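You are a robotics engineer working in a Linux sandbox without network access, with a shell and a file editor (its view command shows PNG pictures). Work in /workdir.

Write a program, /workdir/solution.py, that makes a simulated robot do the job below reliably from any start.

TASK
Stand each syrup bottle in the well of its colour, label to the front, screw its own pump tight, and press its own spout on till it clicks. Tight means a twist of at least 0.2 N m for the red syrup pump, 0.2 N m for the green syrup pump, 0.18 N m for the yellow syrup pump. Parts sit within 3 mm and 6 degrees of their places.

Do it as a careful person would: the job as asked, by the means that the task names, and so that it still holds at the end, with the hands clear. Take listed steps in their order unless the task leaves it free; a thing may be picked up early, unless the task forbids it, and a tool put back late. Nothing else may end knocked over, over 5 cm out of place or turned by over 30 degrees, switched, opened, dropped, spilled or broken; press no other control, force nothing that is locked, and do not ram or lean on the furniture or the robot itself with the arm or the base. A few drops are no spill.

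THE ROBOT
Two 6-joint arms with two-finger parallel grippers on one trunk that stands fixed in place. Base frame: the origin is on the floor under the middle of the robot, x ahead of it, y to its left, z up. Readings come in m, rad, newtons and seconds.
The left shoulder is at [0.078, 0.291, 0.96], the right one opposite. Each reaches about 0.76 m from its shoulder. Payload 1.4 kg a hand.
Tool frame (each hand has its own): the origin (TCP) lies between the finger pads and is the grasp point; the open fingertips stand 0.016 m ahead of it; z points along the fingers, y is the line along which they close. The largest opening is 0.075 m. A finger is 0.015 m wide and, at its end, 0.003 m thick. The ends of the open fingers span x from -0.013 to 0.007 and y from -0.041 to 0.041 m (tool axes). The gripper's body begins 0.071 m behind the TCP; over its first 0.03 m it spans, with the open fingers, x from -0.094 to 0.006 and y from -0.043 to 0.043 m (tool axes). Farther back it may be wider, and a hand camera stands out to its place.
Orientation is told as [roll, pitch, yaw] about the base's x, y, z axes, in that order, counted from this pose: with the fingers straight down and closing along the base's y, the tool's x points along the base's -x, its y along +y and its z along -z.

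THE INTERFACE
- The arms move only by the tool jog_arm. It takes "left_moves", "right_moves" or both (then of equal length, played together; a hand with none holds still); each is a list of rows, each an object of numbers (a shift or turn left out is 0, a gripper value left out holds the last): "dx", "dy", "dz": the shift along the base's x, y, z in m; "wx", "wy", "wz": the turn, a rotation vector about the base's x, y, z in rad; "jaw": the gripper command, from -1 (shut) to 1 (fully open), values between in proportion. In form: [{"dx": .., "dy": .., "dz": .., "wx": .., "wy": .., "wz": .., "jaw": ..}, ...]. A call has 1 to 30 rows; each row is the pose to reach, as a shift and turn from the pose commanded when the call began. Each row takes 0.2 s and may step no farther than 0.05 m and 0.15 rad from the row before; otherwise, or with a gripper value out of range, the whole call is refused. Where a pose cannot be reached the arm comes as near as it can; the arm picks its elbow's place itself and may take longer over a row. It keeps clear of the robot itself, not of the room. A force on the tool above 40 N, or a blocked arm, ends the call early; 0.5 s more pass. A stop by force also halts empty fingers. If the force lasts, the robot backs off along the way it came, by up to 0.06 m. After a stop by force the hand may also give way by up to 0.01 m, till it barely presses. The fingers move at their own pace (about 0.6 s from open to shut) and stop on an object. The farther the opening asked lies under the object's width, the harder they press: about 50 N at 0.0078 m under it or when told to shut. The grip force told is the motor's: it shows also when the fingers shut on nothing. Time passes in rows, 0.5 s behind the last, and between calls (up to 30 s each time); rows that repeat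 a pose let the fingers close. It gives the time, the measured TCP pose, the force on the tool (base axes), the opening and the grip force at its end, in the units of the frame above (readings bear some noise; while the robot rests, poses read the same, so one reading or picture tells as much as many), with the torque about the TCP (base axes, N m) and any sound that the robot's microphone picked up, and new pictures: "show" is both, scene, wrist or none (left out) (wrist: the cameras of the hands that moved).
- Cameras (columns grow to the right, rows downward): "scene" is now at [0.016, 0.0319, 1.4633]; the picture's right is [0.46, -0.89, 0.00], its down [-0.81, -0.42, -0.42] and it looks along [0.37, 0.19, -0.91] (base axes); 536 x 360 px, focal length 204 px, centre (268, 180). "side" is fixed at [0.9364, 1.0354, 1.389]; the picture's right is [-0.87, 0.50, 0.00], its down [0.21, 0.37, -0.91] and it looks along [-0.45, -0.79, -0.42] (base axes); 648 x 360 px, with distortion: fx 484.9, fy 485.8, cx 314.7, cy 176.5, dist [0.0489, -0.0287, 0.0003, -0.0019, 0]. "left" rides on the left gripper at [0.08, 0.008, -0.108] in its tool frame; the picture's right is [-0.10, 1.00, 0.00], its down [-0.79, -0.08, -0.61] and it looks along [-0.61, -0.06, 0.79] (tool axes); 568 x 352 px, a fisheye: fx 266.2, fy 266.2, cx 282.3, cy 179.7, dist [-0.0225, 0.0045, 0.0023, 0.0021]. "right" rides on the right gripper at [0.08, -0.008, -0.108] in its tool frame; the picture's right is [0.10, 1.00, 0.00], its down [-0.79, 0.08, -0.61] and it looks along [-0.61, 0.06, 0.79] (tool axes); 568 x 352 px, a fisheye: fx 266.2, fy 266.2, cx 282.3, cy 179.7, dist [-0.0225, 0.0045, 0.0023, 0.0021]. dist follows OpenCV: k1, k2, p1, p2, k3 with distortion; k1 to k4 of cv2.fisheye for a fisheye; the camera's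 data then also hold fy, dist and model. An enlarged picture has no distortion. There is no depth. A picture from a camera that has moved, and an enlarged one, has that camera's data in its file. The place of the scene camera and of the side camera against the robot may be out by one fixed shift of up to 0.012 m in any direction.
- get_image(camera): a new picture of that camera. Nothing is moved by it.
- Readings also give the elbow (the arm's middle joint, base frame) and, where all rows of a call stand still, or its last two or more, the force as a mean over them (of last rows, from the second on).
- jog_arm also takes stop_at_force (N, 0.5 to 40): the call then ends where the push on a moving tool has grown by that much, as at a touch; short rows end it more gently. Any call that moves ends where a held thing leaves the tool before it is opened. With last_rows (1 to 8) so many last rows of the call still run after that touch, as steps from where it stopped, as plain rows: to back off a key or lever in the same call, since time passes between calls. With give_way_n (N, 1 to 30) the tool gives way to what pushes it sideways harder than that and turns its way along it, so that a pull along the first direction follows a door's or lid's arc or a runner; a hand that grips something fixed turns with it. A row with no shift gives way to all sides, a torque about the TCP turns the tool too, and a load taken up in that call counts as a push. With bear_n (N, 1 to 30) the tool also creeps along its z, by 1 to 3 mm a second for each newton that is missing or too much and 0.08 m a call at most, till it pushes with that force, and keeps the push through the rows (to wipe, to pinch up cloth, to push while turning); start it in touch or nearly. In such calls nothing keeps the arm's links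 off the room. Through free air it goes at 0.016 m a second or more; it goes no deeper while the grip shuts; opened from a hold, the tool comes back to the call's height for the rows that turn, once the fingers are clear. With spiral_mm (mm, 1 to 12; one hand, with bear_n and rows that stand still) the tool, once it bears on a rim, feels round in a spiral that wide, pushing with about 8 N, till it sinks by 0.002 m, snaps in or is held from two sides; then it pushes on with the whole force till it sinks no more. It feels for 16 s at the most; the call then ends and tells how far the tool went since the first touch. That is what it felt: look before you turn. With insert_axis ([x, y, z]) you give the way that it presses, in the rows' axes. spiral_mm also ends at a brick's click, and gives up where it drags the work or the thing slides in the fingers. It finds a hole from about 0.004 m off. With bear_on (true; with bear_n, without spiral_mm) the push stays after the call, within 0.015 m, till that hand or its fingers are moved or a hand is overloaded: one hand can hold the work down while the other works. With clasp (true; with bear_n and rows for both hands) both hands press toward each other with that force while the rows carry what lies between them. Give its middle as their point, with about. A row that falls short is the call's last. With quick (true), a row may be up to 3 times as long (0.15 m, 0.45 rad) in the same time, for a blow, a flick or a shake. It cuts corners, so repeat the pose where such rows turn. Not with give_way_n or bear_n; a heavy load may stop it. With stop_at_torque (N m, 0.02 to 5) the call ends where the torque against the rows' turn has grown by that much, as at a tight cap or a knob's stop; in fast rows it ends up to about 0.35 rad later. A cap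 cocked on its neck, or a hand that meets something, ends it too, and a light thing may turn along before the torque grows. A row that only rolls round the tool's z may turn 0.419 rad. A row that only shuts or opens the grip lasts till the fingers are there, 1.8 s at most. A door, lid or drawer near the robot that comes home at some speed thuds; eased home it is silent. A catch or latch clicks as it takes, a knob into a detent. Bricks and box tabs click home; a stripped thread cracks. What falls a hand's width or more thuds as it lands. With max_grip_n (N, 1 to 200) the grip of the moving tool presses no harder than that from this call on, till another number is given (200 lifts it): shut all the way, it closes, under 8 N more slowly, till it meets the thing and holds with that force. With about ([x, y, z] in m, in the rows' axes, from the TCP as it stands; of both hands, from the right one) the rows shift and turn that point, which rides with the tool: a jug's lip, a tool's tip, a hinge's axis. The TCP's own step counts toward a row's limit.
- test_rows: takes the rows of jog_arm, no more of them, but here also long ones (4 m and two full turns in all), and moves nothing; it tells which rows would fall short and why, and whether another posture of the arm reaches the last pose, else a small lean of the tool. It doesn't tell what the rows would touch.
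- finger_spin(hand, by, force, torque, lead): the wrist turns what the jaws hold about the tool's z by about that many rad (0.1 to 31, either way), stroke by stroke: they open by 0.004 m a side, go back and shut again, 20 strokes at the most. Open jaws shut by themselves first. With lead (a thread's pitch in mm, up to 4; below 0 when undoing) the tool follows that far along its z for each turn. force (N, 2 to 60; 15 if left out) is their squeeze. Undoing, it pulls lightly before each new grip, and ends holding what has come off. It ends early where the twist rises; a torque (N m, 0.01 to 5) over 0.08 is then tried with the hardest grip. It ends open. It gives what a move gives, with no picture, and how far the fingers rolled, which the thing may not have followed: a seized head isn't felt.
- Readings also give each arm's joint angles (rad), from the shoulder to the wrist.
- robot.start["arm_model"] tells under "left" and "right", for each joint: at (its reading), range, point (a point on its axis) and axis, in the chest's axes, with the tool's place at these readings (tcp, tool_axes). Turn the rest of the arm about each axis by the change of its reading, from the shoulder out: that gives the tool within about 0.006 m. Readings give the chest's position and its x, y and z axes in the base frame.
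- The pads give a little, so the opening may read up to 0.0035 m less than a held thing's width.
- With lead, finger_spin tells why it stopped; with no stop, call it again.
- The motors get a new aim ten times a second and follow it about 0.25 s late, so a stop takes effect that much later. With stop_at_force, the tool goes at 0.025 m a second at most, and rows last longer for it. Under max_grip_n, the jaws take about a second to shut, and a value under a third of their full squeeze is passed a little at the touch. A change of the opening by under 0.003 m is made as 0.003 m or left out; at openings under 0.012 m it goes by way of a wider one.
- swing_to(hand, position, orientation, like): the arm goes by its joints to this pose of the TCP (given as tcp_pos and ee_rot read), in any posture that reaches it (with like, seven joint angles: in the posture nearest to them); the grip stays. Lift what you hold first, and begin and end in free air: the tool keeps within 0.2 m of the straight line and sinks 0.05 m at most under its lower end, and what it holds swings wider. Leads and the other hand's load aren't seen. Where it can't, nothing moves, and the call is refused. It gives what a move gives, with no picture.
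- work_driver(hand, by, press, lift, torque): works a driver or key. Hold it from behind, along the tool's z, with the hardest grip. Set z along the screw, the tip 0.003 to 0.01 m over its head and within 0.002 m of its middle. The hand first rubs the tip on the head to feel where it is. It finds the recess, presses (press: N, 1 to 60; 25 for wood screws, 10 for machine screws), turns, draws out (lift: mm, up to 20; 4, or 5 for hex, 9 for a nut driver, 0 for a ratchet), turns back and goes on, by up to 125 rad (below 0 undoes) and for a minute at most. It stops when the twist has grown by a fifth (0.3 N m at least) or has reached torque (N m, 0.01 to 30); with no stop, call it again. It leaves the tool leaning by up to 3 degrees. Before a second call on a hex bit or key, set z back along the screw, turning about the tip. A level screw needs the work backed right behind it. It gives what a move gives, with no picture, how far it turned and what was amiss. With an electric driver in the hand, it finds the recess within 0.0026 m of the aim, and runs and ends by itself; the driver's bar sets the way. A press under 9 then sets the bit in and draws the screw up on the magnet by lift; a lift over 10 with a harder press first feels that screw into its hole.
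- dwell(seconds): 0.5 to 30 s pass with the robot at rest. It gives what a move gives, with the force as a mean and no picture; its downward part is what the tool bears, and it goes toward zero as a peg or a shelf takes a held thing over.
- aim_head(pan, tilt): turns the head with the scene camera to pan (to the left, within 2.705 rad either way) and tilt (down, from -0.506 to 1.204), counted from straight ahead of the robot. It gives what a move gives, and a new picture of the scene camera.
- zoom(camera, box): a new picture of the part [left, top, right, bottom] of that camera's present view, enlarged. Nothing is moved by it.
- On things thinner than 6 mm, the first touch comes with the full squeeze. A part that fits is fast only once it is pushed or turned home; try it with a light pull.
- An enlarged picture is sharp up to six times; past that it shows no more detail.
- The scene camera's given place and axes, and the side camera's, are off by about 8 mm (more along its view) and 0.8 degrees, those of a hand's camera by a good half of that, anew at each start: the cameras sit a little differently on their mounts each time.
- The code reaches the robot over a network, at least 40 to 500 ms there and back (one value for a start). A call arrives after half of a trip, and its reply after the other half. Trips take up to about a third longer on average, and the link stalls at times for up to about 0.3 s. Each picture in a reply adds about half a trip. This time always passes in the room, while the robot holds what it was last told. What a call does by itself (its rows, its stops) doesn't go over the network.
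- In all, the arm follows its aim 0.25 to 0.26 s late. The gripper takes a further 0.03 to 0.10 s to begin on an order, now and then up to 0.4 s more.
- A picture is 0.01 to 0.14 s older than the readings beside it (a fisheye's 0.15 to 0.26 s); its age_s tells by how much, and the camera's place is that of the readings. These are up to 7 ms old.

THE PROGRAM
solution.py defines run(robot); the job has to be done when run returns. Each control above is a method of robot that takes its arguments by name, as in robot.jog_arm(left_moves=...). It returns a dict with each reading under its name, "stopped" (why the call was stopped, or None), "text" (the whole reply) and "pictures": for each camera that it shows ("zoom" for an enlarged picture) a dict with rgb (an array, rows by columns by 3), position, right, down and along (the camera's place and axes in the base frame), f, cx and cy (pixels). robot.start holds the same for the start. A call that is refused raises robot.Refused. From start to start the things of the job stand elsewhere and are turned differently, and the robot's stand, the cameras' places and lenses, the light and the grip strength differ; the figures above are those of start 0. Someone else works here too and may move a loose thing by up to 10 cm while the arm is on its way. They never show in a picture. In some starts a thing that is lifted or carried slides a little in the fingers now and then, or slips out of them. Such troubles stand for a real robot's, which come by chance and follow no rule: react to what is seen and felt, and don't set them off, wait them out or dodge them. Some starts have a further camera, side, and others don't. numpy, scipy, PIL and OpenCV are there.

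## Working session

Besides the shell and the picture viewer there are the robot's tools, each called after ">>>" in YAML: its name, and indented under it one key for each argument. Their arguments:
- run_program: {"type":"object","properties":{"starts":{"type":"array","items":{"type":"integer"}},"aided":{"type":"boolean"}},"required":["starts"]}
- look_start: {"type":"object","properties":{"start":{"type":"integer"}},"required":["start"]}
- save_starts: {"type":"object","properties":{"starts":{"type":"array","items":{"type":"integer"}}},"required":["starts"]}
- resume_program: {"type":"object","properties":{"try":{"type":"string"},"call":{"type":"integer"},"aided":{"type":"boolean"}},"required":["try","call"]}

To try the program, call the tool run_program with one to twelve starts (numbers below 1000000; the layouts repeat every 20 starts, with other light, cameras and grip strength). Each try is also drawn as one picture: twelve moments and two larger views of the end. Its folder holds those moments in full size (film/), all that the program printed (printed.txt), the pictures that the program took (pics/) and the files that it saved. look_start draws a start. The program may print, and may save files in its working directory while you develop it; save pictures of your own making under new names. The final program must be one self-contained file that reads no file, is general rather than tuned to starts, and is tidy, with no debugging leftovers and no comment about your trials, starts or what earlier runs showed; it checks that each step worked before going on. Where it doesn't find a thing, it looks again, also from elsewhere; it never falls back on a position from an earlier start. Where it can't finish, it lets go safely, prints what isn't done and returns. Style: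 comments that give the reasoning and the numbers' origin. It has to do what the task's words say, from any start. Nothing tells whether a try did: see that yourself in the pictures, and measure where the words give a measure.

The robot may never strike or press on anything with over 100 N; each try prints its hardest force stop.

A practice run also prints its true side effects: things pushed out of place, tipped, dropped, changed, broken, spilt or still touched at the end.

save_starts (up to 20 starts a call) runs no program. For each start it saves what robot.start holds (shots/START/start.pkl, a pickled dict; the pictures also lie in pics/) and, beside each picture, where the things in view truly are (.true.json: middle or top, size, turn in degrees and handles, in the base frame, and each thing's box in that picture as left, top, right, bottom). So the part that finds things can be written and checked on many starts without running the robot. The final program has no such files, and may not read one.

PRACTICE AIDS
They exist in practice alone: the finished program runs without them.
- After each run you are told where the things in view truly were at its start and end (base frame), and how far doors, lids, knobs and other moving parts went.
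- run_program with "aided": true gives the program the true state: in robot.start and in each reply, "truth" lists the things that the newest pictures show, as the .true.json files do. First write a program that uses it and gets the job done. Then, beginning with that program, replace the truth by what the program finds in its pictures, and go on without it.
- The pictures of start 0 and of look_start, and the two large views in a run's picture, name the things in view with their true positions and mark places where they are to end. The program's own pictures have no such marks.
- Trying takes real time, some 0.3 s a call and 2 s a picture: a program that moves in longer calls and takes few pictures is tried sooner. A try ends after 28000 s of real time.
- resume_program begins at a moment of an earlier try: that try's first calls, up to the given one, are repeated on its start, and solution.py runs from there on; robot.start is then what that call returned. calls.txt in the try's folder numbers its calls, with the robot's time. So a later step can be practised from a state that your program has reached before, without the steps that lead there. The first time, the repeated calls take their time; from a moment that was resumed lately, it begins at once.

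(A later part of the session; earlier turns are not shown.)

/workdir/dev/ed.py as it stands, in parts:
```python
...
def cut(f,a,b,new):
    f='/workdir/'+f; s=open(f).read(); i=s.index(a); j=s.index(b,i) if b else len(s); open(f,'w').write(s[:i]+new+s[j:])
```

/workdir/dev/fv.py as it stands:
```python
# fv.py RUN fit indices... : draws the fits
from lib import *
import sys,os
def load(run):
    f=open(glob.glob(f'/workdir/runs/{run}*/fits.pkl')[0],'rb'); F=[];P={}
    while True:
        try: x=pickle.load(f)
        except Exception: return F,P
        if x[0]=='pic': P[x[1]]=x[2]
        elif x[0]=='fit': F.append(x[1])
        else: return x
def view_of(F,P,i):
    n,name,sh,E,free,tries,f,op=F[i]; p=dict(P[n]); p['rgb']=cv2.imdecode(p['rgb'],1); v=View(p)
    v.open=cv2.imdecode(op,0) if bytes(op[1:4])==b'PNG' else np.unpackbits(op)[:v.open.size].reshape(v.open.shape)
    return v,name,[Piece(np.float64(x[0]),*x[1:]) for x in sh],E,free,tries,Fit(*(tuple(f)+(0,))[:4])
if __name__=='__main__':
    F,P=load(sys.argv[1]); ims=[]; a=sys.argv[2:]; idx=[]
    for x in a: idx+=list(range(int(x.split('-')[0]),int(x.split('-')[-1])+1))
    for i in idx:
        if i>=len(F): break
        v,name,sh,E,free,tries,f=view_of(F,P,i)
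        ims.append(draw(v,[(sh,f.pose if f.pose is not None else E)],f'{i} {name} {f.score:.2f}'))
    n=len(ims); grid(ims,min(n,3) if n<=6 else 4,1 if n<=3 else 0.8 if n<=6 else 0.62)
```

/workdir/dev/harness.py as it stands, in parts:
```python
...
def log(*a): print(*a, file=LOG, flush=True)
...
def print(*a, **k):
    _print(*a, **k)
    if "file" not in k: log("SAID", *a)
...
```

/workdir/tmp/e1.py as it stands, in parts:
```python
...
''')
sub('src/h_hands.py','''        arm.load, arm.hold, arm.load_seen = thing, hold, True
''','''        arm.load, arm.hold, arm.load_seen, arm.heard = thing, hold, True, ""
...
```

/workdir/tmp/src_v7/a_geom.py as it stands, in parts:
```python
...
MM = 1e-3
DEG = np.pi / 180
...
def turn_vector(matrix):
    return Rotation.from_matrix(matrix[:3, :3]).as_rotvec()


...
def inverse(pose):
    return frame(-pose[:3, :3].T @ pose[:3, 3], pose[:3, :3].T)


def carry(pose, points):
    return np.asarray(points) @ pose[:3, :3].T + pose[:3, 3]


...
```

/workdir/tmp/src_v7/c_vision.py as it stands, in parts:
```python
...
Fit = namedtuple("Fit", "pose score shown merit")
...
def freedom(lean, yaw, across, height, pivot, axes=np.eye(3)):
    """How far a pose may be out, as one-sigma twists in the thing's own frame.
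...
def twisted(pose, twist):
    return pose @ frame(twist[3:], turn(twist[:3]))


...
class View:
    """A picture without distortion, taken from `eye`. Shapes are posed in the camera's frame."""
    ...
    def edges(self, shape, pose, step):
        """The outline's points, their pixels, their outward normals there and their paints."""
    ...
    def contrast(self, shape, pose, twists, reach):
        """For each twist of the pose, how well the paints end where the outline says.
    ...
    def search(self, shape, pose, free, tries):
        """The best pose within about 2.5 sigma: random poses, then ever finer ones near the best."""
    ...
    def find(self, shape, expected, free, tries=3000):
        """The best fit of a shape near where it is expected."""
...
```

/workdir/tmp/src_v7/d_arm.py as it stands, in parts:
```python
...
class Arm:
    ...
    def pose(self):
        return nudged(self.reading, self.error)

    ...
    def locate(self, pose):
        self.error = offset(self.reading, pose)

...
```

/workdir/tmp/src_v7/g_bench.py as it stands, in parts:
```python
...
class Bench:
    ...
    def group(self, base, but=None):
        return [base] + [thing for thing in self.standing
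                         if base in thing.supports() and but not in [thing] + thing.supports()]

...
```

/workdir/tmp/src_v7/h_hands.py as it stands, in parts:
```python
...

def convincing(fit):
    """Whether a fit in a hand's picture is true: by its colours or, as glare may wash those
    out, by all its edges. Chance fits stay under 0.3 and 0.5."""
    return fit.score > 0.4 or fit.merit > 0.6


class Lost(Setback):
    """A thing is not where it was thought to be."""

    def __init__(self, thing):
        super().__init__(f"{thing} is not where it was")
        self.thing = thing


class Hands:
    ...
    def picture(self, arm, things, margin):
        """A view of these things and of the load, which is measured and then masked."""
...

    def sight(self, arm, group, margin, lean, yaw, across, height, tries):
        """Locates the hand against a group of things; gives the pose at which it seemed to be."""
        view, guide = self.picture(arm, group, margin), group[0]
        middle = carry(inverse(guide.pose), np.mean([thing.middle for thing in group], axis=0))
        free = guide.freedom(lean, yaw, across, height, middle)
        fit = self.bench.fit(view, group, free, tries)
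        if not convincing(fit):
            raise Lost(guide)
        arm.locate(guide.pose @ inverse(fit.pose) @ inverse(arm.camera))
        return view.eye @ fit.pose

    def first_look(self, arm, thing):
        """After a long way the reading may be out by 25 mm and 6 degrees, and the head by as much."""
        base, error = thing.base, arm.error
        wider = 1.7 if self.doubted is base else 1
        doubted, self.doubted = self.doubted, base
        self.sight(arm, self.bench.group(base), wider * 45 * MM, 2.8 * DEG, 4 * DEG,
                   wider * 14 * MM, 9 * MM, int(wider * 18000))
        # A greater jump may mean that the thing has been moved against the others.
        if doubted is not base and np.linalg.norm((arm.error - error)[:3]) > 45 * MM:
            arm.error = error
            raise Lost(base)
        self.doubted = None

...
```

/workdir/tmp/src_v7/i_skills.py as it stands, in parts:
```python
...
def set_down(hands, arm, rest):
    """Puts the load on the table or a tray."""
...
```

View /workdir/tmp/a.png

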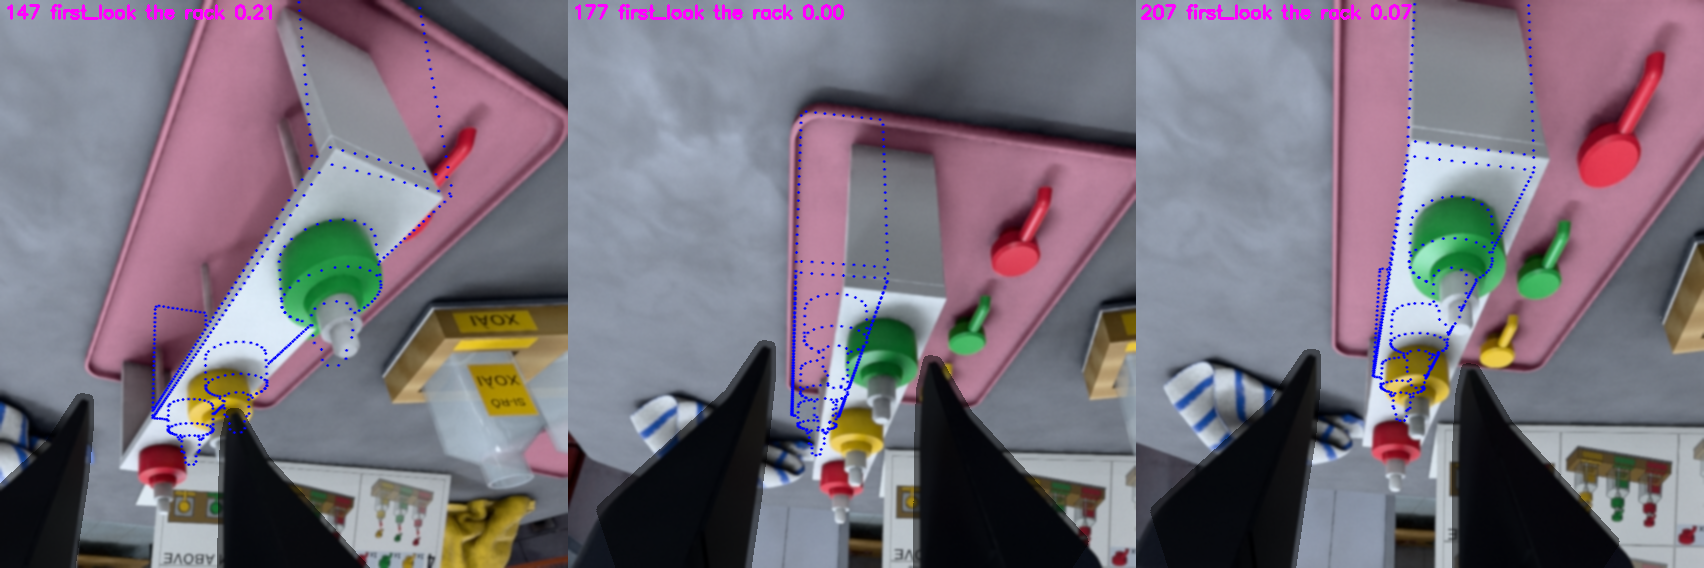

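```bash
cd /workdir/dev; cat lib.py | head -30; cat > t71.py <<'E'
from fv import *
import pickle
out=[]; keep=[]
for d in sorted(glob.glob('/workdir/runs/0[345][0-9]_start*')):
    run=d.split('/')[-1]
    if run[:3] not in ('039','045','050','051','044'): continue
    try: F,P=load(run+'/../'+run) if False else load(run)
    except Exception as e: continue
    for i,x in enumerate(F):
        n,name,sh,E,free,tries,f,op=x
        if name.startswith('first_look'):
            fit=Fit(*f); pts=np.vstack([p[0] for p in sh if p[1]!='cover']); mid=carry(E,pts.mean(0))
            ok=convincing(fit)
            out.append((run,i,name,ok,fit.score,fit.merit,None if fit.pose is None else fit.pose@inverse(E),mid))
            big=fit.pose is not None and np.linalg.norm(turn_vector(fit.pose@inverse(E)))>6*DEG
            if not ok or big or len(out)%12==0: keep.append((run,i,x,P[n]))
pickle.dump(out,open('../tmp/fl.pkl','wb')); pickle.dump(keep,open('../tmp/flk.pkl','wb'))
print(len(out),len(keep))
for o in out:
    if not o[3]: print(o[:6])
E
time python3 t71.py
```

```text
import glob,pickle,json,time
from PIL import Image
for _f in sorted(glob.glob('/workdir/src/[a-y]_*.py')): exec(compile(open(_f).read(),_f,'exec'))
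np.set_printoptions(precision=4,suppress=True,linewidth=200)
def draw(v,items,txt='',sc=1):
    im=np.clip(v.rgb,0,255).astype(np.uint8).copy(); im[v.open==0]//=2
    if sc!=1: im=cv2.resize(im,None,fx=sc,fy=sc,interpolation=cv2.INTER_CUBIC)
    for sh,T in items:
        if T is None: continue
        for u in v.edges(sh,T,np.linalg.norm(T[:3,3])/v.focal*7/sc)[1]:
            if abs(u).max()<5000: cv2.circle(im,tuple(np.round(((u+.5)*sc-.5)*16).astype(int)),12,(0,0,255),-1,cv2.LINE_AA,4)
    cv2.putText(im,txt,(4,18),0,0.6,(255,0,255),2)
    return im
def grid(ims,cols,sc=1,out='/workdir/tmp/a.png'):
    h=max(i.shape[0] for i in ims);w=max(i.shape[1] for i in ims)
    W=np.zeros((h*((len(ims)+cols-1)//cols),w*min(cols,len(ims)),3),np.uint8)
    for k,i in enumerate(ims): W[k//cols*h:k//cols*h+i.shape[0],k%cols*w:k%cols*w+i.shape[1]]=i
    Image.fromarray(cv2.resize(W,None,fx=sc,fy=sc,interpolation=cv2.INTER_AREA)).save(out)
def true_pose(t):
    n=t['name']; c=np.array(t['centre']); y=(t['yaw']+90)*DEG
    if 'stand' in n: return upright([c[0],c[1],0.767],y)
    if 'bottle' in n: return upright(c-[0,0,0.06],y)
    if 'spout' in n: return upright(c-[0,0,0.011]+0.0145*heading(y)*0,y)
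    return upright(c+[0,0,0.0255],y)
def shape_of(n):
    c=n.split()[0]
    return stand_shape() if 'stand' in n else bottle_shape(c,"standing") if 'bottle' in n else spout_shape(c) if 'spout' in n else pump_shape(c)
def pic(run,n):
    j=json.load(open(f'/workdir/runs/{run}/pics/{n}.json')); j['rgb']=np.array(Image.open(f'/workdir/runs/{run}/pics/{n}.png').convert('RGB')); return j
1653 213
('039_start118', 727, 'first_look the green spout', False, 0.0, -inf)
('039_start118', 747, 'first_look the yellow spout', False, 0.0, -inf)
('039_start118', 756, 'first_look the yellow spout', False, 0.0, -inf)
('039_start119', 378, 'first_look the rack', np.False_, np.float64(0.029411764705882353), np.float64(0.49496127488126795))
('044_start10', 287, 'first_look the rack', np.False_, np.float64(0.29411764705882354), np.float64(0.5736502108070278))
('044_start10', 398, 'first_look the rack', np.False_, np.float64(0.19230769230769232), np.float64(0.5823100402431848))
('044_start20', 256, 'first_look the green bottle', np.False_, np.float64(0.16911764705882354), np.float64(0.12877468994302985))
('044_start20', 519, 'first_look the rack', np.False_, np.float64(0.02040816326530612), np.float64(0.33275845228300527))
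('044_start20', 556, 'first_look the green bottle', np.False_, np.float64(0.35333333333333333), np.float64(0.28547394624061806))
('044_start20', 642, 'first_look the rack', np.False_, np.float64(0.09), np.float64(0.31013243192726664))
('044_start20', 679, 'first_look the green bottle', np.False_, np.float64(0.30935251798561153), np.float64(0.21217923814267292))
('044_start20', 765, 'first_look the rack', np.False_, np.float64(0.04), np.float64(0.32835980816980986))
('044_start20', 802, 'first_look the green bottle', np.False_, np.float64(0.3161290322580645), np.float64(0.26665414831581685))
('044_start20', 886, 'first_look the rack', np.False_, np.float64(0.052083333333333336), np.float64(0.34945202710974144))
('044_start20', 925, 'first_look the green bottle', np.False_, np.float64(0.2733333333333333), np.float64(0.25367318601563316))
('044_start20', 1010, 'first_look the rack', np.False_, np.float64(0.041666666666666664), np.float64(0.3321636186265106))
('044_start20', 1047, 'first_look the green bottle', np.False_, np.float64(0.17777777777777778), np.float64(0.12138683541620013))
('044_start20', 1132, 'first_look the rack', np.False_, np.float64(0.0), np.float64(0.3604215594995452))
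('044_start20', 1169, 'first_look the green bottle', np.False_, np.float64(0.3119266055045872), np.float64(0.21432704052417503))
('044_start20', 1254, 'first_look the rack', np.False_, np.float64(0.020833333333333332), np.float64(0.346256300265069))
('044_start23', 305, 'first_look the stand', np.False_, np.float64(0.28125), np.float64(0.2281380472291265))
('044_start23', 325, 'first_look the stand', np.False_, np.float64(0.22746781115879827), np.float64(0.29292168418896547))
('044_start23', 349, 'first_look the stand', np.False_, np.float64(0.15979381443298968), np.float64(0.18147618152197628))
('044_start24', 238, 'first_look the stand', np.False_, np.float64(0.26666666666666666), np.float64(0.34582932653864346))
('044_start24', 250, 'first_look the stand', np.False_, np.float64(0.38513513513513514), np.float64(0.3843924974014036))
('044_start24', 262, 'first_look the stand', np.False_, np.float64(0.30344827586206896), np.float64(0.3768767195059815))
('044_start24', 274, 'first_look the stand', np.False_, np.float64(0.3815789473684211), np.float64(0.3970057423657195))
('044_start24', 286, 'first_look the stand', np.False_, np.float64(0.3958333333333333), np.float64(0.40834422248351626))
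('044_start24', 298, 'first_look the stand', np.False_, np.float64(0.3973509933774834), np.float64(0.40727733517661385))
('045_start120', 777, 'first_look the stand', np.False_, np.float64(0.09166666666666666), np.float64(0.20639165429815484))
('045_start120', 815, 'first_look the stand', np.False_, np.float64(0.3485714285714286), np.float64(0.5038719422680524))
('045_start120', 937, 'first_look the stand', np.False_, np.float64(0.3347826086956522), np.float64(0.47667164997754397))
('045_start127', 483, 'first_look the stand', np.False_, np.float64(0.08333333333333333), np.float64(0.21680957780528787))
('045_start131', 671, 'first_look the green spout', np.False_, np.float64(0.3181818181818182), np.float64(0.3150726904414209))
('045_start131', 753, 'first_look the green spout', np.False_, np.float64(0.3888888888888889), np.float64(0.33805014568353553))
('045_start131', 799, 'first_look the green spout', np.False_, np.float64(0.36764705882352944), np.float64(0.2855870009491387))
('045_start131', 816, 'first_look the green spout', np.False_, np.float64(0.3333333333333333), np.float64(0.31734857522958626))
('051_start146', 147, 'first_look the rack', np.False_, np.float64(0.21296296296296297), np.float64(0.36937540414291364))
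('051_start146', 162, 'first_look the rack', np.False_, np.float64(0.05319148936170213), np.float64(0.343130001112967))
('051_start146', 177, 'first_look the rack', np.False_, np.float64(0.0), np.float64(0.2985380625662431))
('051_start146', 192, 'first_look the rack', np.False_, np.float64(0.0), np.float64(0.37152894589117696))
('051_start146', 207, 'first_look the rack', np.False_, np.float64(0.07317073170731707), np.float64(0.374136868774733))
('051_start146', 222, 'first_look the rack', np.False_, np.float64(0.24358974358974358), np.float64(0.4634026724197621))
real	0m6.732s
user	0m3.785s
sys	0m2.957s
```

```bash
cd /workdir/dev; cat > t72.py <<'E'
from lib import *
np.set_printoptions(precision=1)
out=[o for o in pickle.load(open('../tmp/fl.pkl','rb')) if o[3]]
# robust ones: stand and rack only (their turn is well told)
for kind in ('stand','rack'):
    O=[o for o in out if kind in o[2]]
    W=np.array([turn_vector(o[6]) for o in O])/DEG
    print(kind,len(O),'rot rms',np.sqrt((W**2).mean(0)),'pct',np.percentile(np.linalg.norm(W,axis=1),[50,90,99,100]))
    for s in (1,0.75,0.5,0.25,0,-0.25):
        T=np.array([carry(o[6],s*o[7])-s*o[7] for o in O])/MM
        print('  pivot',s,'rms',np.sqrt((T**2).mean(0)),'pct',np.percentile(np.linalg.norm(T,axis=1),[50,90,99,100]))
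    # best pivot fixed in the camera frame
    A=np.vstack([o[6][:3,:3]-np.eye(3) for o in O]); b=-np.concatenate([o[6][:3,3] for o in O]); p=np.linalg.lstsq(A,b,rcond=None)[0]
    T=np.array([carry(o[6],p)-p for o in O])/MM
    print('  best',p/MM,'rms',np.sqrt((T**2).mean(0)),'pct',np.percentile(np.linalg.norm(T,axis=1),[50,90,99,100]), 'mid',np.mean([o[7] for o in O],0)/MM)
E
python3 t72.py
```

```text
stand 851 rot rms [1.3 0.9 1.5] pct [1.5 3.2 7.1 9.1]
  pivot 1 rms [7.6 7.6 5.6] pct [ 7.2 18.4 37.6 60.9]
  pivot 0.75 rms [6.8 6.7 5.3] pct [ 6.3 15.8 35.8 65.5]
  pivot 0.5 rms [6.2 6.1 5. ] pct [ 5.5 13.6 34.  70. ]
  pivot 0.25 rms [5.8 6.1 4.8] pct [ 5.1 12.  33.8 74.6]
  pivot 0 rms [5.7 6.5 4.6] pct [ 5.3 11.9 36.6 79.2]
  pivot -0.25 rms [5.9 7.4 4.5] pct [ 5.8 12.8 40.4 83.9]
  best [-27.1  70.7 118.1] rms [5.4 5.9 4.3] pct [ 4.7 11.1 33.8 71.5] mid [  3.  -32.6 286.8]
rack 328 rot rms [1.9 1.2 1.7] pct [ 1.8  4.5  8.1 11.2]
  pivot 1 rms [8.  7.1 9.2] pct [ 8.6 23.8 36.9 54.8]
  pivot 0.75 rms [7.5 7.1 9.1] pct [ 7.4 23.1 38.7 56.6]
  pivot 0.5 rms [7.4 8.  9. ] pct [ 7.3 24.  41.9 60.6]
  pivot 0.25 rms [7.5 9.6 8.9] pct [ 7.5 23.9 47.9 73.5]
  pivot 0 rms [ 7.9 11.6  8.9] pct [ 7.6 23.5 60.  87.7]
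  pivot -0.25 rms [ 8.5 13.8  8.9] pct [  8.7  26.7  73.6 102.3]
  best [-28.2   4.4 192.7] rms [7.3 9.3 8.8] pct [ 7.9 24.8 41.9 67.2] mid [  8.3 -24.4 280.1]
```

```bash
cd /workdir/dev; cat > t73.py <<'E'
from fv import *
import sys
np.set_printoptions(precision=1)
K=pickle.load(open('../tmp/flk.pkl','rb'))
def search2(self, shape, pose, free, tries):
    chance = np.random.default_rng(0)
    amounts = chance.normal(size=(tries, 6)) * 1.2
    amounts[0] = 0
    arm = np.ptp(np.vstack([p.points for p in shape]), axis=0).max() / 2
    moves = np.linalg.norm(free[3:], axis=0) + arm * np.linalg.norm(free[:3], axis=0)
    for reach in REACH:
        reach*=MM
        scores = self.contrast(shape, pose, amounts @ free.T, reach)
        scores -= 0.004 * (amounts ** 2).sum(1)
        best = amounts[np.argsort(-scores)[:NB]]
        steps = np.minimum(0.5, 0.8 * reach / np.maximum(moves, 1e-9))
        amounts = np.repeat(best, min(NR, tries // 16), 0)
        amounts = np.vstack([best, amounts + chance.normal(size=amounts.shape) * steps])
    return twisted(pose, free @ best[0]), scores.max()
View.search=search2
V={'A':((3,2.4,1.8,1.3,1),16,60,1.8,54000),'B':((8,6,4.5,3,2.4,1.8,1.3,1),16,60,1.8,30000),'C':((8,6,4.5,3,2.4,1.8,1.3,1),48,60,1.8,30000),'D':((8,6,4.5,3,2.4,1.8,1.3,1),48,60,1,18000)}
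for run,i,x,p in K:
    fit=Fit(*x[6])
    if convincing(fit) or run[:11] in('044_start20','039_start11') and '119' not in run or 'spout' in x[1]: continue
    v,name,sh,E,free,tries,f=view_of([x],{x[0]:p},0)
    pts=np.vstack([q.points for q in sh if q.paint!='cover']); mid=pts.mean(0); txt=''
    for k,(REACH,NB,NR,w,tries) in V.items():
        fr=freedom(w*2.8*DEG,w*4*DEG,w*14*MM,w*9*MM,mid); t=time.time()
        g=v.find(sh,E,fr,tries)
        txt+=f' | {k} {g.score:.2f} {g.merit:.2f} {np.linalg.norm(turn_vector(g.pose@inverse(E)))/DEG:4.1f} {np.linalg.norm(carry(g.pose,mid)-carry(E,mid))/MM:3.0f} {time.time()-t:.1f}s'
    print(run,i,name[15:],f'{f.score:.2f}',txt,flush=True)
E
python3 t73.py
```

```text
Traceback (most recent call last):
  File "/workdir/dev/t73.py", line 29, in <module>
    g=v.find(sh,E,fr,tries)
  File "/workdir/src/c_vision.py", line 255, in find
    searched = self.search(shape, expected, free, tries)[0]
               ~~~~~~~~~~~^^^^^^^^^^^^^^^^^^^^^^^^^^^^^^
  File "/workdir/dev/t73.py", line 13, in search2
    scores = self.contrast(shape, pose, amounts @ free.T, reach)
  File "/workdir/src/c_vision.py", line 147, in contrast
    inner, outer = (sample(level, pixels + np.float32(s * spread * normals[mine]))
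    ^^^^^^^^^^^^
  File "/workdir/src/c_vision.py", line 147, in <genexpr>
    inner, outer = (sample(level, pixels + np.float32(s * spread * normals[mine]))
                    ~~~~~~^^^^^^^^^^^^^^^^^^^^^^^^^^^^^^^^^^^^^^^^^^^^^^^^^^^^^^^^
  File "/workdir/src/c_vision.py", line 14, in sample
    return cv2.remap(image, np.float32(pixels), None, cv2.INTER_LINEAR,
           ~~~~~~~~~^^^^^^^^^^^^^^^^^^^^^^^^^^^^^^^^^^^^^^^^^^^^^^^^^^^
cv2.error: OpenCV(4.12.0) /io/opencv/modules/imgproc/src/imgwarp.cpp:1713: error: (-215:Assertion failed) dst.cols < SHRT_MAX && dst.rows < SHRT_MAX && src.cols < SHRT_MAX && src.rows < SHRT_MAX in function 'remap'
```

```bash
cd /workdir/dev; sed -i 's/1.8,54000/1.8,30000/' t73.py; python3 t73.py
```

```text
039_start119 378 rack 0.03  | A 0.21 0.49  1.1   5 0.8s | B 0.32 0.48  7.0   5 0.8s | C 0.03 0.50  6.3   7 0.9s | D 0.91 0.81  1.7   6 0.8s
044_start10 287 rack 0.29  | A 0.53 0.64 11.2  16 0.8s | B 0.31 0.59  7.1   3 0.9s | C 0.86 0.64 10.0   4 1.0s | D 0.31 0.57  7.0   3 0.8s
044_start10 398 rack 0.19  | A 0.21 0.60  7.6   7 0.8s | B 0.21 0.60  7.6   7 0.9s | C 0.92 0.89  1.4   8 1.0s | D 0.90 0.89  1.4   8 0.8s
044_start23 305 stand 0.28  | A 0.26 0.22  6.0  47 0.8s | B 0.25 0.21  5.4  45 1.0s | C 0.10 0.16  7.7  40 1.1s | D 0.17 0.17  6.8  39 0.9s
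044_start23 325 stand 0.23  | A 0.21 0.33  1.5   8 0.9s | B 0.23 0.30  2.0   9 0.9s | C 0.23 0.30  2.0   9 1.0s | D 0.23 0.30  1.9   9 0.9s
044_start23 349 stand 0.16  | A 0.10 0.13 12.2  27 0.9s | B 0.19 0.18  6.5  15 1.0s | C 0.16 0.14  9.3  28 1.0s | D 0.18 0.17  5.8  19 0.9s
044_start24 238 stand 0.27  | A 0.34 0.34  7.1  26 0.7s | B 0.26 0.35  3.7  12 0.9s | C 0.40 0.35  6.9  26 1.0s | D 0.27 0.36  3.5  12 0.8s
044_start24 250 stand 0.39  | A 0.40 0.40  2.2  12 0.7s | B 0.39 0.40  2.0  12 0.9s | C 0.37 0.36  2.7  13 1.0s | D 0.40 0.41  2.4  10 0.9s
044_start24 262 stand 0.30  | A 0.33 0.38  1.9  13 0.8s | B 0.37 0.38  2.4  14 0.8s | C 0.33 0.37  2.0  14 1.0s | D 0.37 0.38  0.9  12 0.9s
044_start24 274 stand 0.38  | A 0.39 0.40  3.7  17 0.8s | B 0.38 0.40  4.8  11 0.9s | C 0.38 0.40  4.7  11 1.0s | D 0.38 0.39  4.8  11 0.9s
044_start24 286 stand 0.40  | A 0.39 0.41  2.7  14 0.8s | B 0.39 0.40  5.0  11 0.8s | C 0.40 0.42  1.9  10 1.0s | D 0.40 0.42  1.8  10 0.9s
044_start24 298 stand 0.40  | A 0.35 0.38  1.4  12 0.8s | B 0.36 0.37  2.3  13 0.9s | C 0.36 0.35  3.2  20 1.0s | D 0.37 0.38  1.1  12 0.9s
045_start120 777 stand 0.09  | A 0.65 0.70  6.5  82 1.1s | B 0.67 0.70  6.5  82 1.2s | C 0.67 0.70  6.5  82 1.4s | D 0.07 0.19  3.7  45 1.3s
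045_start120 815 stand 0.35  | A 0.36 0.52  5.0  41 1.0s | B 0.36 0.52  5.1  41 1.1s | C 0.35 0.52  5.0  41 1.3s | D 0.36 0.50  5.0  41 1.2s
045_start120 937 stand 0.33  | A 0.35 0.49  3.6  33 1.2s | B 0.35 0.49  3.5  33 1.3s | C 0.34 0.49  3.5  33 1.5s | D 0.34 0.48  3.6  33 1.3s
045_start127 483 stand 0.08  | A 0.06 0.23  3.1   8 0.9s | B 0.14 0.25 12.5  44 1.0s | C 0.06 0.23  3.1   8 1.2s | D 1.00 0.80  4.1  32 1.0s
051_start146 147 rack 0.21  | A 0.95 0.85 10.4  37 0.8s | B 0.95 0.85 10.4  37 0.8s | C 0.95 0.85 10.4  37 0.9s | D 0.95 0.81 10.4  37 0.8s
051_start146 162 rack 0.05  | A 0.97 0.86  9.8  27 0.7s | B 0.98 0.86  9.8  27 0.8s | C 0.97 0.86  9.8  27 0.9s | D 0.97 0.83  9.8  27 0.8s
051_start146 177 rack 0.00  | A 0.01 0.32  4.8  39 0.7s | B 0.01 0.32  4.5  49 0.9s | C 0.02 0.33  5.0  38 0.9s | D 0.00 0.31  4.8  38 0.8s
051_start146 192 rack 0.00  | A 0.09 0.44 10.0  35 0.8s | B 0.02 0.31  2.7  43 0.8s | C 0.09 0.51 14.4  43 0.9s | D 0.05 0.40  8.5   5 0.8s
051_start146 207 rack 0.07  | A 0.96 0.86 10.8  47 0.8s | B 0.97 0.85 10.7  47 0.8s | C 0.97 0.85 10.7  47 0.9s | D 0.24 0.41  5.9  32 0.7s
051_start146 222 rack 0.24  | A 0.97 0.89 11.3  46 0.6s | B 0.97 0.89 11.3  46 0.8s | C 0.97 0.89 11.3  46 0.9s | D 0.26 0.46  5.0  35 0.7s
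```

```bash
cd /workdir/dev; cat > t74.py <<'E'
from fv import *
np.set_printoptions(precision=1)
for d in sorted(glob.glob('/workdir/runs/0[345][0-9]_start*')):
    run=d.split('/')[-1]
    if run[:3] not in ('039','045','050','051','044') or run in ('044_start20','044_start24'): continue
    try: F,P=load(run)
    except Exception as e: continue
    for i,x in enumerate(F):
        name=x[1]
        if not name.startswith(('first_look','look')) or convincing(Fit(*x[6])): continue
        v,name,sh,E,free,tries,f=view_of(F,P,i)
        if tries>18000: free=free.copy(); free[:,3:5]/=1.7; tries=18000
        pts=np.vstack([q.points for q in sh if q.paint!='cover']); mid=pts.mean(0); txt=''
        for w in (0.6,1.4,1.8,2.2,2.6):
            g=v.find(sh,E,free*w,tries)
            txt+=' | -' if g.pose is None else f' |{"*" if g.score>0.6 and g.merit>0.65 else " "}{g.score:.2f} {g.merit:.2f} {np.linalg.norm(turn_vector(g.pose@inverse(E)))/DEG:2.0f} {np.linalg.norm(carry(g.pose,mid)-carry(E,mid))/MM:2.0f}'
        print(run[:3]+run[9:],i,name.replace('the ','').replace('first_look','F'),f'{f.score:.2f}',txt,flush=True)
E
time python3 t74.py
```

```text
039118 718 look green spout 0.00  | 0.00 0.00  0  0 | 0.00 0.00  0  0 | 0.00 0.00  0  0 | 0.05 0.02  1 28 | 0.05 0.02  1 28
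039118 727 F green spout 0.00  | - | - | - | - | -
039118 747 F yellow spout 0.00  | - | - | - | - | -
039118 756 F yellow spout 0.00  | - | - | - | - | -
039119 378 F rack 0.03  |*0.91 0.81  2  6 | 0.00 0.49  6  7 |*0.91 0.82  2  6 | 0.06 0.50  6  6 | 0.41 0.48  5 19
04410 287 F rack 0.29  | 0.72 0.65  1  8 | 0.29 0.58  7  3 | 0.52 0.63 12 12 | 0.51 0.64 11 14 | 0.27 0.58  7  3
04410 398 F rack 0.19  | 0.21 0.56  7  6 | 0.19 0.59  8  6 |*0.65 0.67 11 16 | 0.59 0.66 10 23 | 0.21 0.60  8  7
04423 267 look red bottle 0.35  | 0.36 0.23  1  2 | 0.59 0.51  2 13 | 0.67 0.56  2 19 | 0.72 0.63  2 14 | 0.72 0.63  2 14
04423 283 look red bottle 0.37  | 0.35 0.21  0  2 | 0.59 0.47  2 15 | 0.70 0.59  2 16 | 0.71 0.63  2 17 | 0.70 0.64  2 17
04423 295 look red bottle 0.36  | 0.34 0.22  0  2 | 0.64 0.55  2 12 | 0.73 0.63  2 15 | 0.74 0.63  2 16 |*0.77 0.66  2 16
04423 299 look red bottle 0.18  | 0.19 0.09  0  1 | 0.21 0.10  0  1 | 0.24 0.10  1  7 | 0.29 0.13  2 15 | 0.32 0.16  3 24
04423 305 F stand 0.28  | 0.00 0.11  1 10 | 0.15 0.18  7 36 | 0.21 0.23  5 46 | 0.28 0.23  8 55 | 0.29 0.18 11 67
04423 325 F stand 0.23  | 0.23 0.30  2  9 | 0.23 0.30  2  9 | 0.23 0.30  2  9 | 0.14 0.20  5 13 | 0.17 0.18  7 15
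04423 349 F stand 0.16  | 0.15 0.17  2 13 | 0.14 0.12 12 23 | 0.12 0.14 10 26 | 0.16 0.14 16 27 | 0.15 0.14 15 24
045120 549 look red pump 0.08  | 0.01 0.02  0  2 | 0.12 0.23  0 12 | 0.12 0.26  0 14 |*1.00 0.87  1 32 |*1.00 0.89  1 32
045120 571 look red pump 0.12  | 0.04 0.06  0  1 | 0.20 0.16  0 16 | 0.84 0.53  0 28 | 0.85 0.59  1 28 |*1.00 0.71  3 28
045120 607 look red pump 0.01  | 0.01 0.09  0  1 | 0.11 0.12  0 11 | 0.11 0.14  0 11 | 0.10 0.15  0 11 | 0.41 0.24  1 27
045120 611 look red pump 0.02  | 0.00 0.06  0  0 | 0.11 0.14  0 17 |*0.97 0.72  2 29 |*1.00 0.78  2 29 |*0.98 0.82  2 29
045120 615 look red pump 0.00  | 0.00 0.10  0  0 | 0.00 0.10  0  1 |*0.95 0.74  1 27 |*0.93 0.77  2 27 |*0.93 0.78  2 27
045120 626 look red pump 0.00  | 0.00 0.13  0  1 | 0.58 0.36  1 28 | 0.58 0.42  1 28 | 0.68 0.29  2 27 | 0.76 0.42  4 27
045120 777 F stand 0.09  | 0.05 0.12  3 11 | 0.12 0.21  5 42 |*0.66 0.70  7 82 |*0.66 0.72  7 82 |*0.65 0.73  7 82
045120 815 F stand 0.35  | 0.11 0.14  3 12 | 0.33 0.39  9 37 | 0.35 0.52  5 41 | 0.35 0.53  5 41 | 0.36 0.53  5 41
045120 849 look stand 0.24  | 0.22 0.23  1  7 |*0.65 0.65 12  7 |*0.65 0.67 12  7 |*0.65 0.68 12  7 |*0.65 0.68 12  7
045120 937 F stand 0.33  | 0.02 0.15  2  4 | 0.34 0.48  4 33 | 0.34 0.49  4 33 | 0.34 0.49  4 33 | 0.34 0.49  4 33
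045125 207 look red bottle 0.39  | 0.17 0.12  0  1 | 0.55 0.45  0  4 | 0.56 0.51  1  4 | 0.60 0.51  1  4 | 0.60 0.51  1  4
045125 231 look red bottle 0.34  | 0.21 0.15  0  3 | 0.38 0.32  1  4 | 0.43 0.35  0  4 | 0.47 0.39  1  4 | 0.54 0.44  1  4
045127 483 F stand 0.08  | 0.08 0.21  2  6 | 0.05 0.21  9 40 |*1.00 0.82  4 33 | 0.06 0.22  3  8 | 0.06 0.21  3  8
045131 655 look green spout 0.00  | 0.00 0.00  0  0 | 0.00 0.00  0  0 | 0.00 0.00  0  0 | 0.00 0.00  0  0 | 0.00 0.00  0  0
045131 671 F green spout 0.32  | 0.25 0.29  1  7 | 0.32 0.33 10  5 | 0.37 0.34 14  9 | 0.34 0.37 12  7 | 0.37 0.34 15  9
045131 753 F green spout 0.39  | 0.31 0.29  4 23 | 0.37 0.36 11 27 | 0.38 0.39 11 28 | 0.37 0.36 11 28 | 0.34 0.34 12 28
045131 771 look green spout 0.32  | 0.28 0.26  2  7 | 0.39 0.31  5  8 | 0.40 0.34  7  9 | 0.42 0.36  7  9 | 0.42 0.35  7  8
045131 791 look green spout 0.12  | 0.10 0.17  1  0 | 0.24 0.19  4 10 | 0.23 0.21  4  9 | 0.24 0.30 10 26 | 0.24 0.29 11 25
045131 799 F green spout 0.37  | 0.00 0.00  0  0 | 0.36 0.32 10 56 | 0.38 0.32  9 46 | 0.36 0.33 11 54 | 0.37 0.33 17 78
045131 808 look green spout 0.30  | 0.32 0.27  2 11 | 0.31 0.28  2 11 | 0.30 0.28  2 11 | 0.31 0.28  2 11 | 0.32 0.29  3 11
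045131 816 F green spout 0.33  | 0.35 0.32  1 13 | 0.36 0.31  4 13 | 0.40 0.32 17 46 | 0.41 0.33 18 48 | 0.40 0.33 20 15
051145 179 look red bottle 0.24  | 0.18 0.17  0  0 | 0.32 0.28  1  3 | 0.54 0.37  3  6 | 0.56 0.37  4  6 | 0.60 0.42  4  6
051146 147 F rack 0.21  | 0.00 0.29  5 28 |*0.95 0.84 10 37 |*0.96 0.85 10 37 |*0.96 0.86 10 37 |*0.96 0.86 10 37
051146 162 F rack 0.05  | 0.24 0.35  6 26 |*0.97 0.85 10 27 |*0.98 0.86 10 27 |*0.98 0.86 10 27 |*0.97 0.86 10 27
051146 177 F rack 0.00  | 0.00 0.26  4 15 | 0.00 0.30  4 40 | 0.02 0.34  5 38 | 0.19 0.49 19 35 |*0.94 0.86 11 57
051146 192 F rack 0.00  | 0.05 0.35  7 11 | 0.06 0.45 10 41 | 0.09 0.51 14 43 | 0.09 0.52 14 43 |*0.91 0.79 11 61
051146 207 F rack 0.07  | 0.02 0.29  4 12 | 0.01 0.29  8 28 | 0.00 0.30  5 30 | 0.24 0.43  6 32 | 0.14 0.44  5 33
051146 222 F rack 0.24  | 0.02 0.34  4 30 | 0.27 0.47  5 35 |*0.95 0.89 11 46 | 0.30 0.46  3 37 | 0.23 0.48  5 34
051151 344 look yellow bottle 0.34  | 0.33 0.47  0  1 | 0.36 0.48  1  1 | 0.33 0.49  1  1 | 0.35 0.49  1  1 | 0.36 0.50  1  2
051151 358 look yellow bottle 0.39  | 0.38 0.50  0  0 | 0.41 0.52  1  1 | 0.42 0.53  1  1 | 0.41 0.52  1  1 | 0.45 0.53  1  4
real	1m25.038s
user	1m33.936s
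sys	0m3.350s
```

```bash
cd /workdir; cat > tmp/e2.py <<'E'
import sys; sys.path.insert(0,'/workdir/dev')
from ed import *
cut('src/h_hands.py','def convincing(fit):','class Lost','''def convincing(fit, score=0.4, merit=0.6):
    """Whether a fit in a hand's picture is true: by its colours or, as glare may wash those
    out, by all its edges. Chance fits stay under 0.3 and 0.5."""
    return fit.score > score or fit.merit > merit


''')
cut('src/h_hands.py','    def sight(','        # A greater jump','''    def sight(self, arm, group, margin, lean, yaw, across, height, tries, widths=()):
        """Locates the hand against a group of things; gives the pose at which it seemed to be.

        A search that fails is repeated over these multiples of its range.
        """
        view, guide = self.picture(arm, group, margin), group[0]
        middle = carry(inverse(guide.pose), np.mean([thing.middle for thing in group], axis=0))
        free = guide.freedom(lean, yaw, across, height, middle)
        fit = self.bench.fit(view, group, free, tries)
        if not convincing(fit):
            # Among so many more poses, a fit has to be better to be believed.
            others = (self.bench.fit(view, group, width * free, tries) for width in widths)
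            fit = next((other for other in others if convincing(other, 0.9, 0.7)), None)
        if fit is None:
            raise Lost(guide)
        arm.locate(guide.pose @ inverse(fit.pose) @ inverse(arm.camera))
        return view.eye @ fit.pose

    def first_look(self, arm, thing):
        """After a long way the reading may be out by 25 mm and 6 degrees, or rarely twice that."""
        base, error = thing.base, arm.error
        wider = 1.7 if self.doubted is base else 1
        doubted, self.doubted = self.doubted, base
        self.sight(arm, self.bench.group(base), wider * 45 * MM, 2.8 * DEG, 4 * DEG,
                   wider * 14 * MM, 9 * MM, int(wider * 18000), (1.4, 0.6, 1.8, 2.2, 2.6))
''')
E
python3 tmp/e2.py; dev/build.sh; grep -h "SAID" runs/05[01]*/log.txt | sort | uniq -c | sort -rn; cat > dev/t75.py <<'E'
# near misses in a batch: retries inside skills, forces, low scores
import re,glob,sys,numpy as np
for f in sorted(glob.glob(f'/workdir/runs/{sys.argv[1]}*/log.txt')):
    L=open(f).read().split('\n'); step=None; out=[]; fmax=0; steps=[]
    for l in L:
        if l.startswith('STEP'):
            step=[l,0,0,0]; steps.append(step)
        m=re.search(r' F \[(\S+), (\S+), (\S+)\] T',l)
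        if m and step:
            F=np.array([float(x) for x in m.groups()]); step[1]+=1; step[2]=max(step[2],np.linalg.norm(F))
    base={'take':14,'into_well':16,'into_hole':17,'onto_stem':11,'press_home':14,'set_down':10,'tighten':110}
    for l,n,F,_ in steps:
        k=l.split()[1]
        if n>base[k] or F>(34 if k=='press_home' else 22): out.append(f'{k} {l.split()[2]} {" ".join(l.split()[4:6])} n{n} F{F:.0f}')
    print(f.split('/')[-2],'; '.join(out))
E
python3 dev/t75.py 051; python3 dev/t75.py 050
```

```text
     24 SAID All three bottles are done.
     12 SAID the yellow spout spun on purpose
     12 SAID the red spout spun on purpose
     12 SAID the green spout spun on purpose
     12 SAID no arm can take the red pump to its place
      6 SAID the rack is not where it was
      2 SAID the red bottle has slid to the fingertips, and is put back
      1 SAID the yellow bottle has slid to the fingertips, and is put back
      1 SAID the green spout is on its stem, but has not clicked
      1 SAID the green bottle has slid to the fingertips, and is put back
051_start144 
051_start145 
051_start146 
051_start147 
051_start148 
051_start149 into_hole #521 red pump n22 F4
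051_start150 into_hole #149 red pump n21 F5
051_start151 
051_start158 
051_start160 
051_start163 
051_start165 
050_start132 onto_stem #837 yellow spout n12 F8
050_start133 onto_stem #706 red spout n12 F8; onto_stem #865 yellow spout n12 F8
050_start134 onto_stem #923 yellow spout n12 F7
050_start135 onto_stem #773 yellow spout n12 F4
050_start136 
050_start137 
050_start138 onto_stem #746 red spout n12 F7
050_start139 onto_stem #836 green spout n12 F6
050_start140 into_hole #152 green pump n21 F4; onto_stem #898 yellow spout n12 F8
050_start141 into_hole #171 red pump n22 F4; onto_stem #776 red spout n12 F9
050_start142 onto_stem #868 yellow spout n12 F6
050_start143 into_hole #146 red pump n22 F4
```

```bash
cd /workdir; grep -l "slipped out" runs/*/log.txt | tr '\n' ' '; echo; grep -c "thud" runs/0{37,38,39,45,50,51}*/log.txt 2>/dev/null | grep -v ":0"; for r in 037 039 045 050 051; do for f in runs/${r}*/log.txt; do n=$(grep -c "STEP set_down.*green spout" $f); m=$(grep -c "SAID the green spout is not where" $f); o=$(grep -c "STEP set_down.*\(red\|yellow\) spout" $f); b=$(grep -c "STEP set_down.*bottle" $f); echo -n "$(basename $(dirname $f) | sed s/_start/:/) g$n o$o b$b L$m | "; done; echo; done
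```

```text
runs/034_start59/log.txt runs/037_start46/log.txt runs/039_start114/log.txt runs/044_start13/log.txt runs/044_start21/log.txt 
runs/039_start114/log.txt:1
runs/045_start131/log.txt:1
037:41 g0 o1 b0 L0 | 037:42 g0 o0 b0 L0 | 037:44 g0 o0 b0 L0 | 037:46 g0 o0 b0 L0 | 037:47 g1 o0 b0 L0 | 037:49 g0 o0 b0 L0 | 037:50 g0 o0 b0 L0 | 037:52 g0 o0 b0 L0 | 037:55 g0 o1 b1 L0 | 037:57 g0 o1 b1 L0 | 037:58 g3 o1 b3 L4 | 037:79 g0 o1 b0 L0 | 
039:101 g0 o1 b1 L0 | 039:103 g1 o1 b1 L0 | 039:104 g0 o0 b0 L0 | 039:105 g1 o7 b2 L0 | 039:107 g1 o0 b0 L0 | 039:108 g0 o1 b1 L0 | 039:109 g0 o0 b0 L0 | 039:114 g0 o0 b0 L0 | 039:115 g0 o1 b1 L0 | 039:117 g0 o1 b1 L0 | 039:118 g1 o2 b1 L2 | 039:119 g1 o1 b0 L0 | 
045:120 g0 o0 b0 L0 | 045:121 g1 o1 b0 L0 | 045:122 g0 o0 b0 L0 | 045:123 g1 o1 b0 L0 | 045:124 g0 o0 b0 L0 | 045:125 g1 o1 b0 L0 | 045:126 g0 o0 b0 L0 | 045:127 g2 o0 b0 L0 | 045:128 g0 o1 b1 L0 | 045:129 g0 o0 b0 L0 | 045:130 g0 o0 b0 L0 | 045:131 g1 o0 b0 L8 | 
050:132 g0 o0 b0 L0 | 050:133 g0 o1 b0 L0 | 050:134 g1 o0 b0 L0 | 050:135 g0 o0 b1 L0 | 050:136 g0 o0 b0 L0 | 050:137 g0 o1 b3 L0 | 050:138 g1 o2 b1 L0 | 050:139 g0 o1 b0 L0 | 050:140 g0 o0 b0 L0 | 050:141 g1 o2 b1 L0 | 050:142 g0 o0 b0 L0 | 050:143 g1 o1 b0 L0 | 
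051:144 g0 o0 b1 L0 | 051:145 g1 o1 b0 L0 | 051:146 g0 o0 b0 L0 | 051:147 g1 o0 b0 L0 | 051:148 g0 o1 b1 L0 | 051:149 g0 o0 b0 L0 | 051:150 g0 o0 b0 L0 | 051:151 g1 o0 b2 L0 | 051:158 g1 o2 b1 L0 | 051:160 g0 o0 b0 L0 | 051:163 g1 o1 b0 L0 | 051:165 g1 o1 b0 L0 | 
```

```bash
cd /workdir; grep -h "^END.*spout" runs/*/log.txt | cut -c1-150 | awk '$0 !~ /\] [-0-9.]+ 0 /' | head -50; cat dev/t61.py | head -50
```

```text
END red pump spout [0.45, 0.071, 0.749] -145.0 90 {'size': [0.028, 0.057, 0.022], 'foot_top_z': [0.728, 0.77]}
END green pump spout [0.364, 0.197, 0.741] -87.0 180 {'size': [0.028, 0.057, 0.022], 'foot_top_z': [0.73, 0.752]}
END yellow pump spout [0.406, 0.366, 0.744] -125.0 90 {'size': [0.028, 0.057, 0.022], 'foot_top_z': [0.723, 0.765]}
END yellow pump spout [0.44, 0.351, 0.745] -24.0 180 {'size': [0.028, 0.057, 0.022], 'foot_top_z': [0.734, 0.755]}
END red pump spout [0.44, 0.238, 0.74] -114.0 90 {'size': [0.028, 0.057, 0.022], 'foot_top_z': [0.719, 0.761]}
END green pump spout [0.351, 0.329, 0.744] 173.0 93 {'size': [0.028, 0.057, 0.022], 'foot_top_z': [0.723, 0.766]}
END yellow pump spout [0.401, 0.237, 0.739] 67.0 58 {'size': [0.028, 0.057, 0.022], 'foot_top_z': [0.716, 0.762]}
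END green pump spout [0.5, 0.18, 0.739] -8.0 58 {'size': [0.028, 0.057, 0.022], 'foot_top_z': [0.716, 0.762]}
END yellow pump spout [0.464, -0.029, 0.741] 157.0 180 {'size': [0.028, 0.057, 0.022], 'foot_top_z': [0.73, 0.752]}
END green pump spout [0.391, 0.283, 0.753] -179.0 162 {'size': [0.028, 0.057, 0.022], 'foot_top_z': [0.733, 0.772]}
END red pump spout [0.345, 0.05, 0.741] 120.0 180 {'size': [0.028, 0.057, 0.022], 'foot_top_z': [0.73, 0.752]}
END yellow pump spout [0.353, 0.074, 0.741] 94.0 18 {'size': [0.028, 0.057, 0.022], 'foot_top_z': [0.724, 0.758]}
END red pump spout [0.315, -0.159, 0.74] 77.0 90 {'size': [0.028, 0.057, 0.022], 'foot_top_z': [0.719, 0.761]}
END green pump spout [0.29, 0.188, 0.739] 45.0 58 {'size': [0.028, 0.057, 0.022], 'foot_top_z': [0.716, 0.762]}
END yellow pump spout [0.481, 0.009, 0.748] -23.0 58 {'size': [0.028, 0.057, 0.022], 'foot_top_z': [0.725, 0.771]}
END red pump spout [0.521, -0.118, 0.746] 136.0 160 {'size': [0.028, 0.057, 0.022], 'foot_top_z': [0.726, 0.766]}
END green pump spout [0.419, -0.083, 0.739] -69.0 13 {'size': [0.028, 0.057, 0.022], 'foot_top_z': [0.722, 0.756]}
END red pump spout [0.39, 0.185, 0.74] -73.0 90 {'size': [0.028, 0.057, 0.022], 'foot_top_z': [0.719, 0.761]}
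END green pump spout [0.463, 0.333, 0.743] 55.0 58 {'size': [0.028, 0.057, 0.022], 'foot_top_z': [0.72, 0.766]}
END yellow pump spout [0.305, 0.267, 0.74] -51.0 90 {'size': [0.028, 0.057, 0.022], 'foot_top_z': [0.719, 0.761]}
END red pump spout [0.404, 0.258, 0.74] -152.0 90 {'size': [0.028, 0.057, 0.022], 'foot_top_z': [0.719, 0.761]}
END green pump spout [0.457, 0.11, 0.763] 49.0 58 {'size': [0.028, 0.057, 0.022], 'foot_top_z': [0.731, 0.795]}
END yellow pump spout [0.4, -0.102, 0.745] 15.0 96 {'size': [0.028, 0.057, 0.022], 'foot_top_z': [0.722, 0.767]}
from lib import *
import sys
def load(r):
    pics,wide,T,st=pickle.load(open(f'../runs/043_start{r}/fallen.pkl','rb'))
    return [View(dict(p,rgb=cv2.imdecode(p['rgb'],1))) for p in pics],T,st
FL=[]
_f=Bench.fit
def f(self,view,group,free,tries=3000):
    r=_f(self,view,group,free,tries); FL.append((r,group[0].lying)); return r
Bench.fit=f
def name(t): return {'stand':'syrup stand','bottle':f'{t.colour} syrup bottle','pump':f'{t.colour} syrup pump','spout':f'{t.colour} pump spout','rack':'syrup pump tray'}[t.kind]
if __name__=='__main__':
  ims=[]
  for r in sys.argv[1:]:
    V,T,st=load(r); B=Bench()
    for t in B.things:
        if str(t) in st:
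            t.put(st[str(t)][0], B.rack if 'rack' in st[str(t)][1] else None)
    for t in B.things:
        if not t.known and t.kind!='spout':
            t.handled=True; FL.clear(); t0=time.time(); ok=B.seek(V,t); tr=T[name(t)]
            if not ok and t.kind=='bottle':
                print(max([round(x.merit,2) for x,l in FL])); FL.clear(); t.plain=True; ok=B.seek(V,t); t.plain=False
            ms=sorted([(float(round(x.merit,2)),int(l)) for x,l in FL if x.pose is not None],reverse=True)
            c=carry(t.pose,[0,0,-0.0255 if t.kind=='pump' else 0.06]) if ok else None
            print(r,t,'true',tr['centre'],tr['tilt'],'| found',None if c is None else np.round((c-tr['centre'])*1e3),'lying',t.lying,ms[:5],'%.0fs'%(time.time()-t0),flush=True)
    ims+=[draw(v,[(t.shape,inverse(v.eye)@t.pose) for t in B.standing]) for v in V[1:]]
  grid(ims,4,0.8)
```

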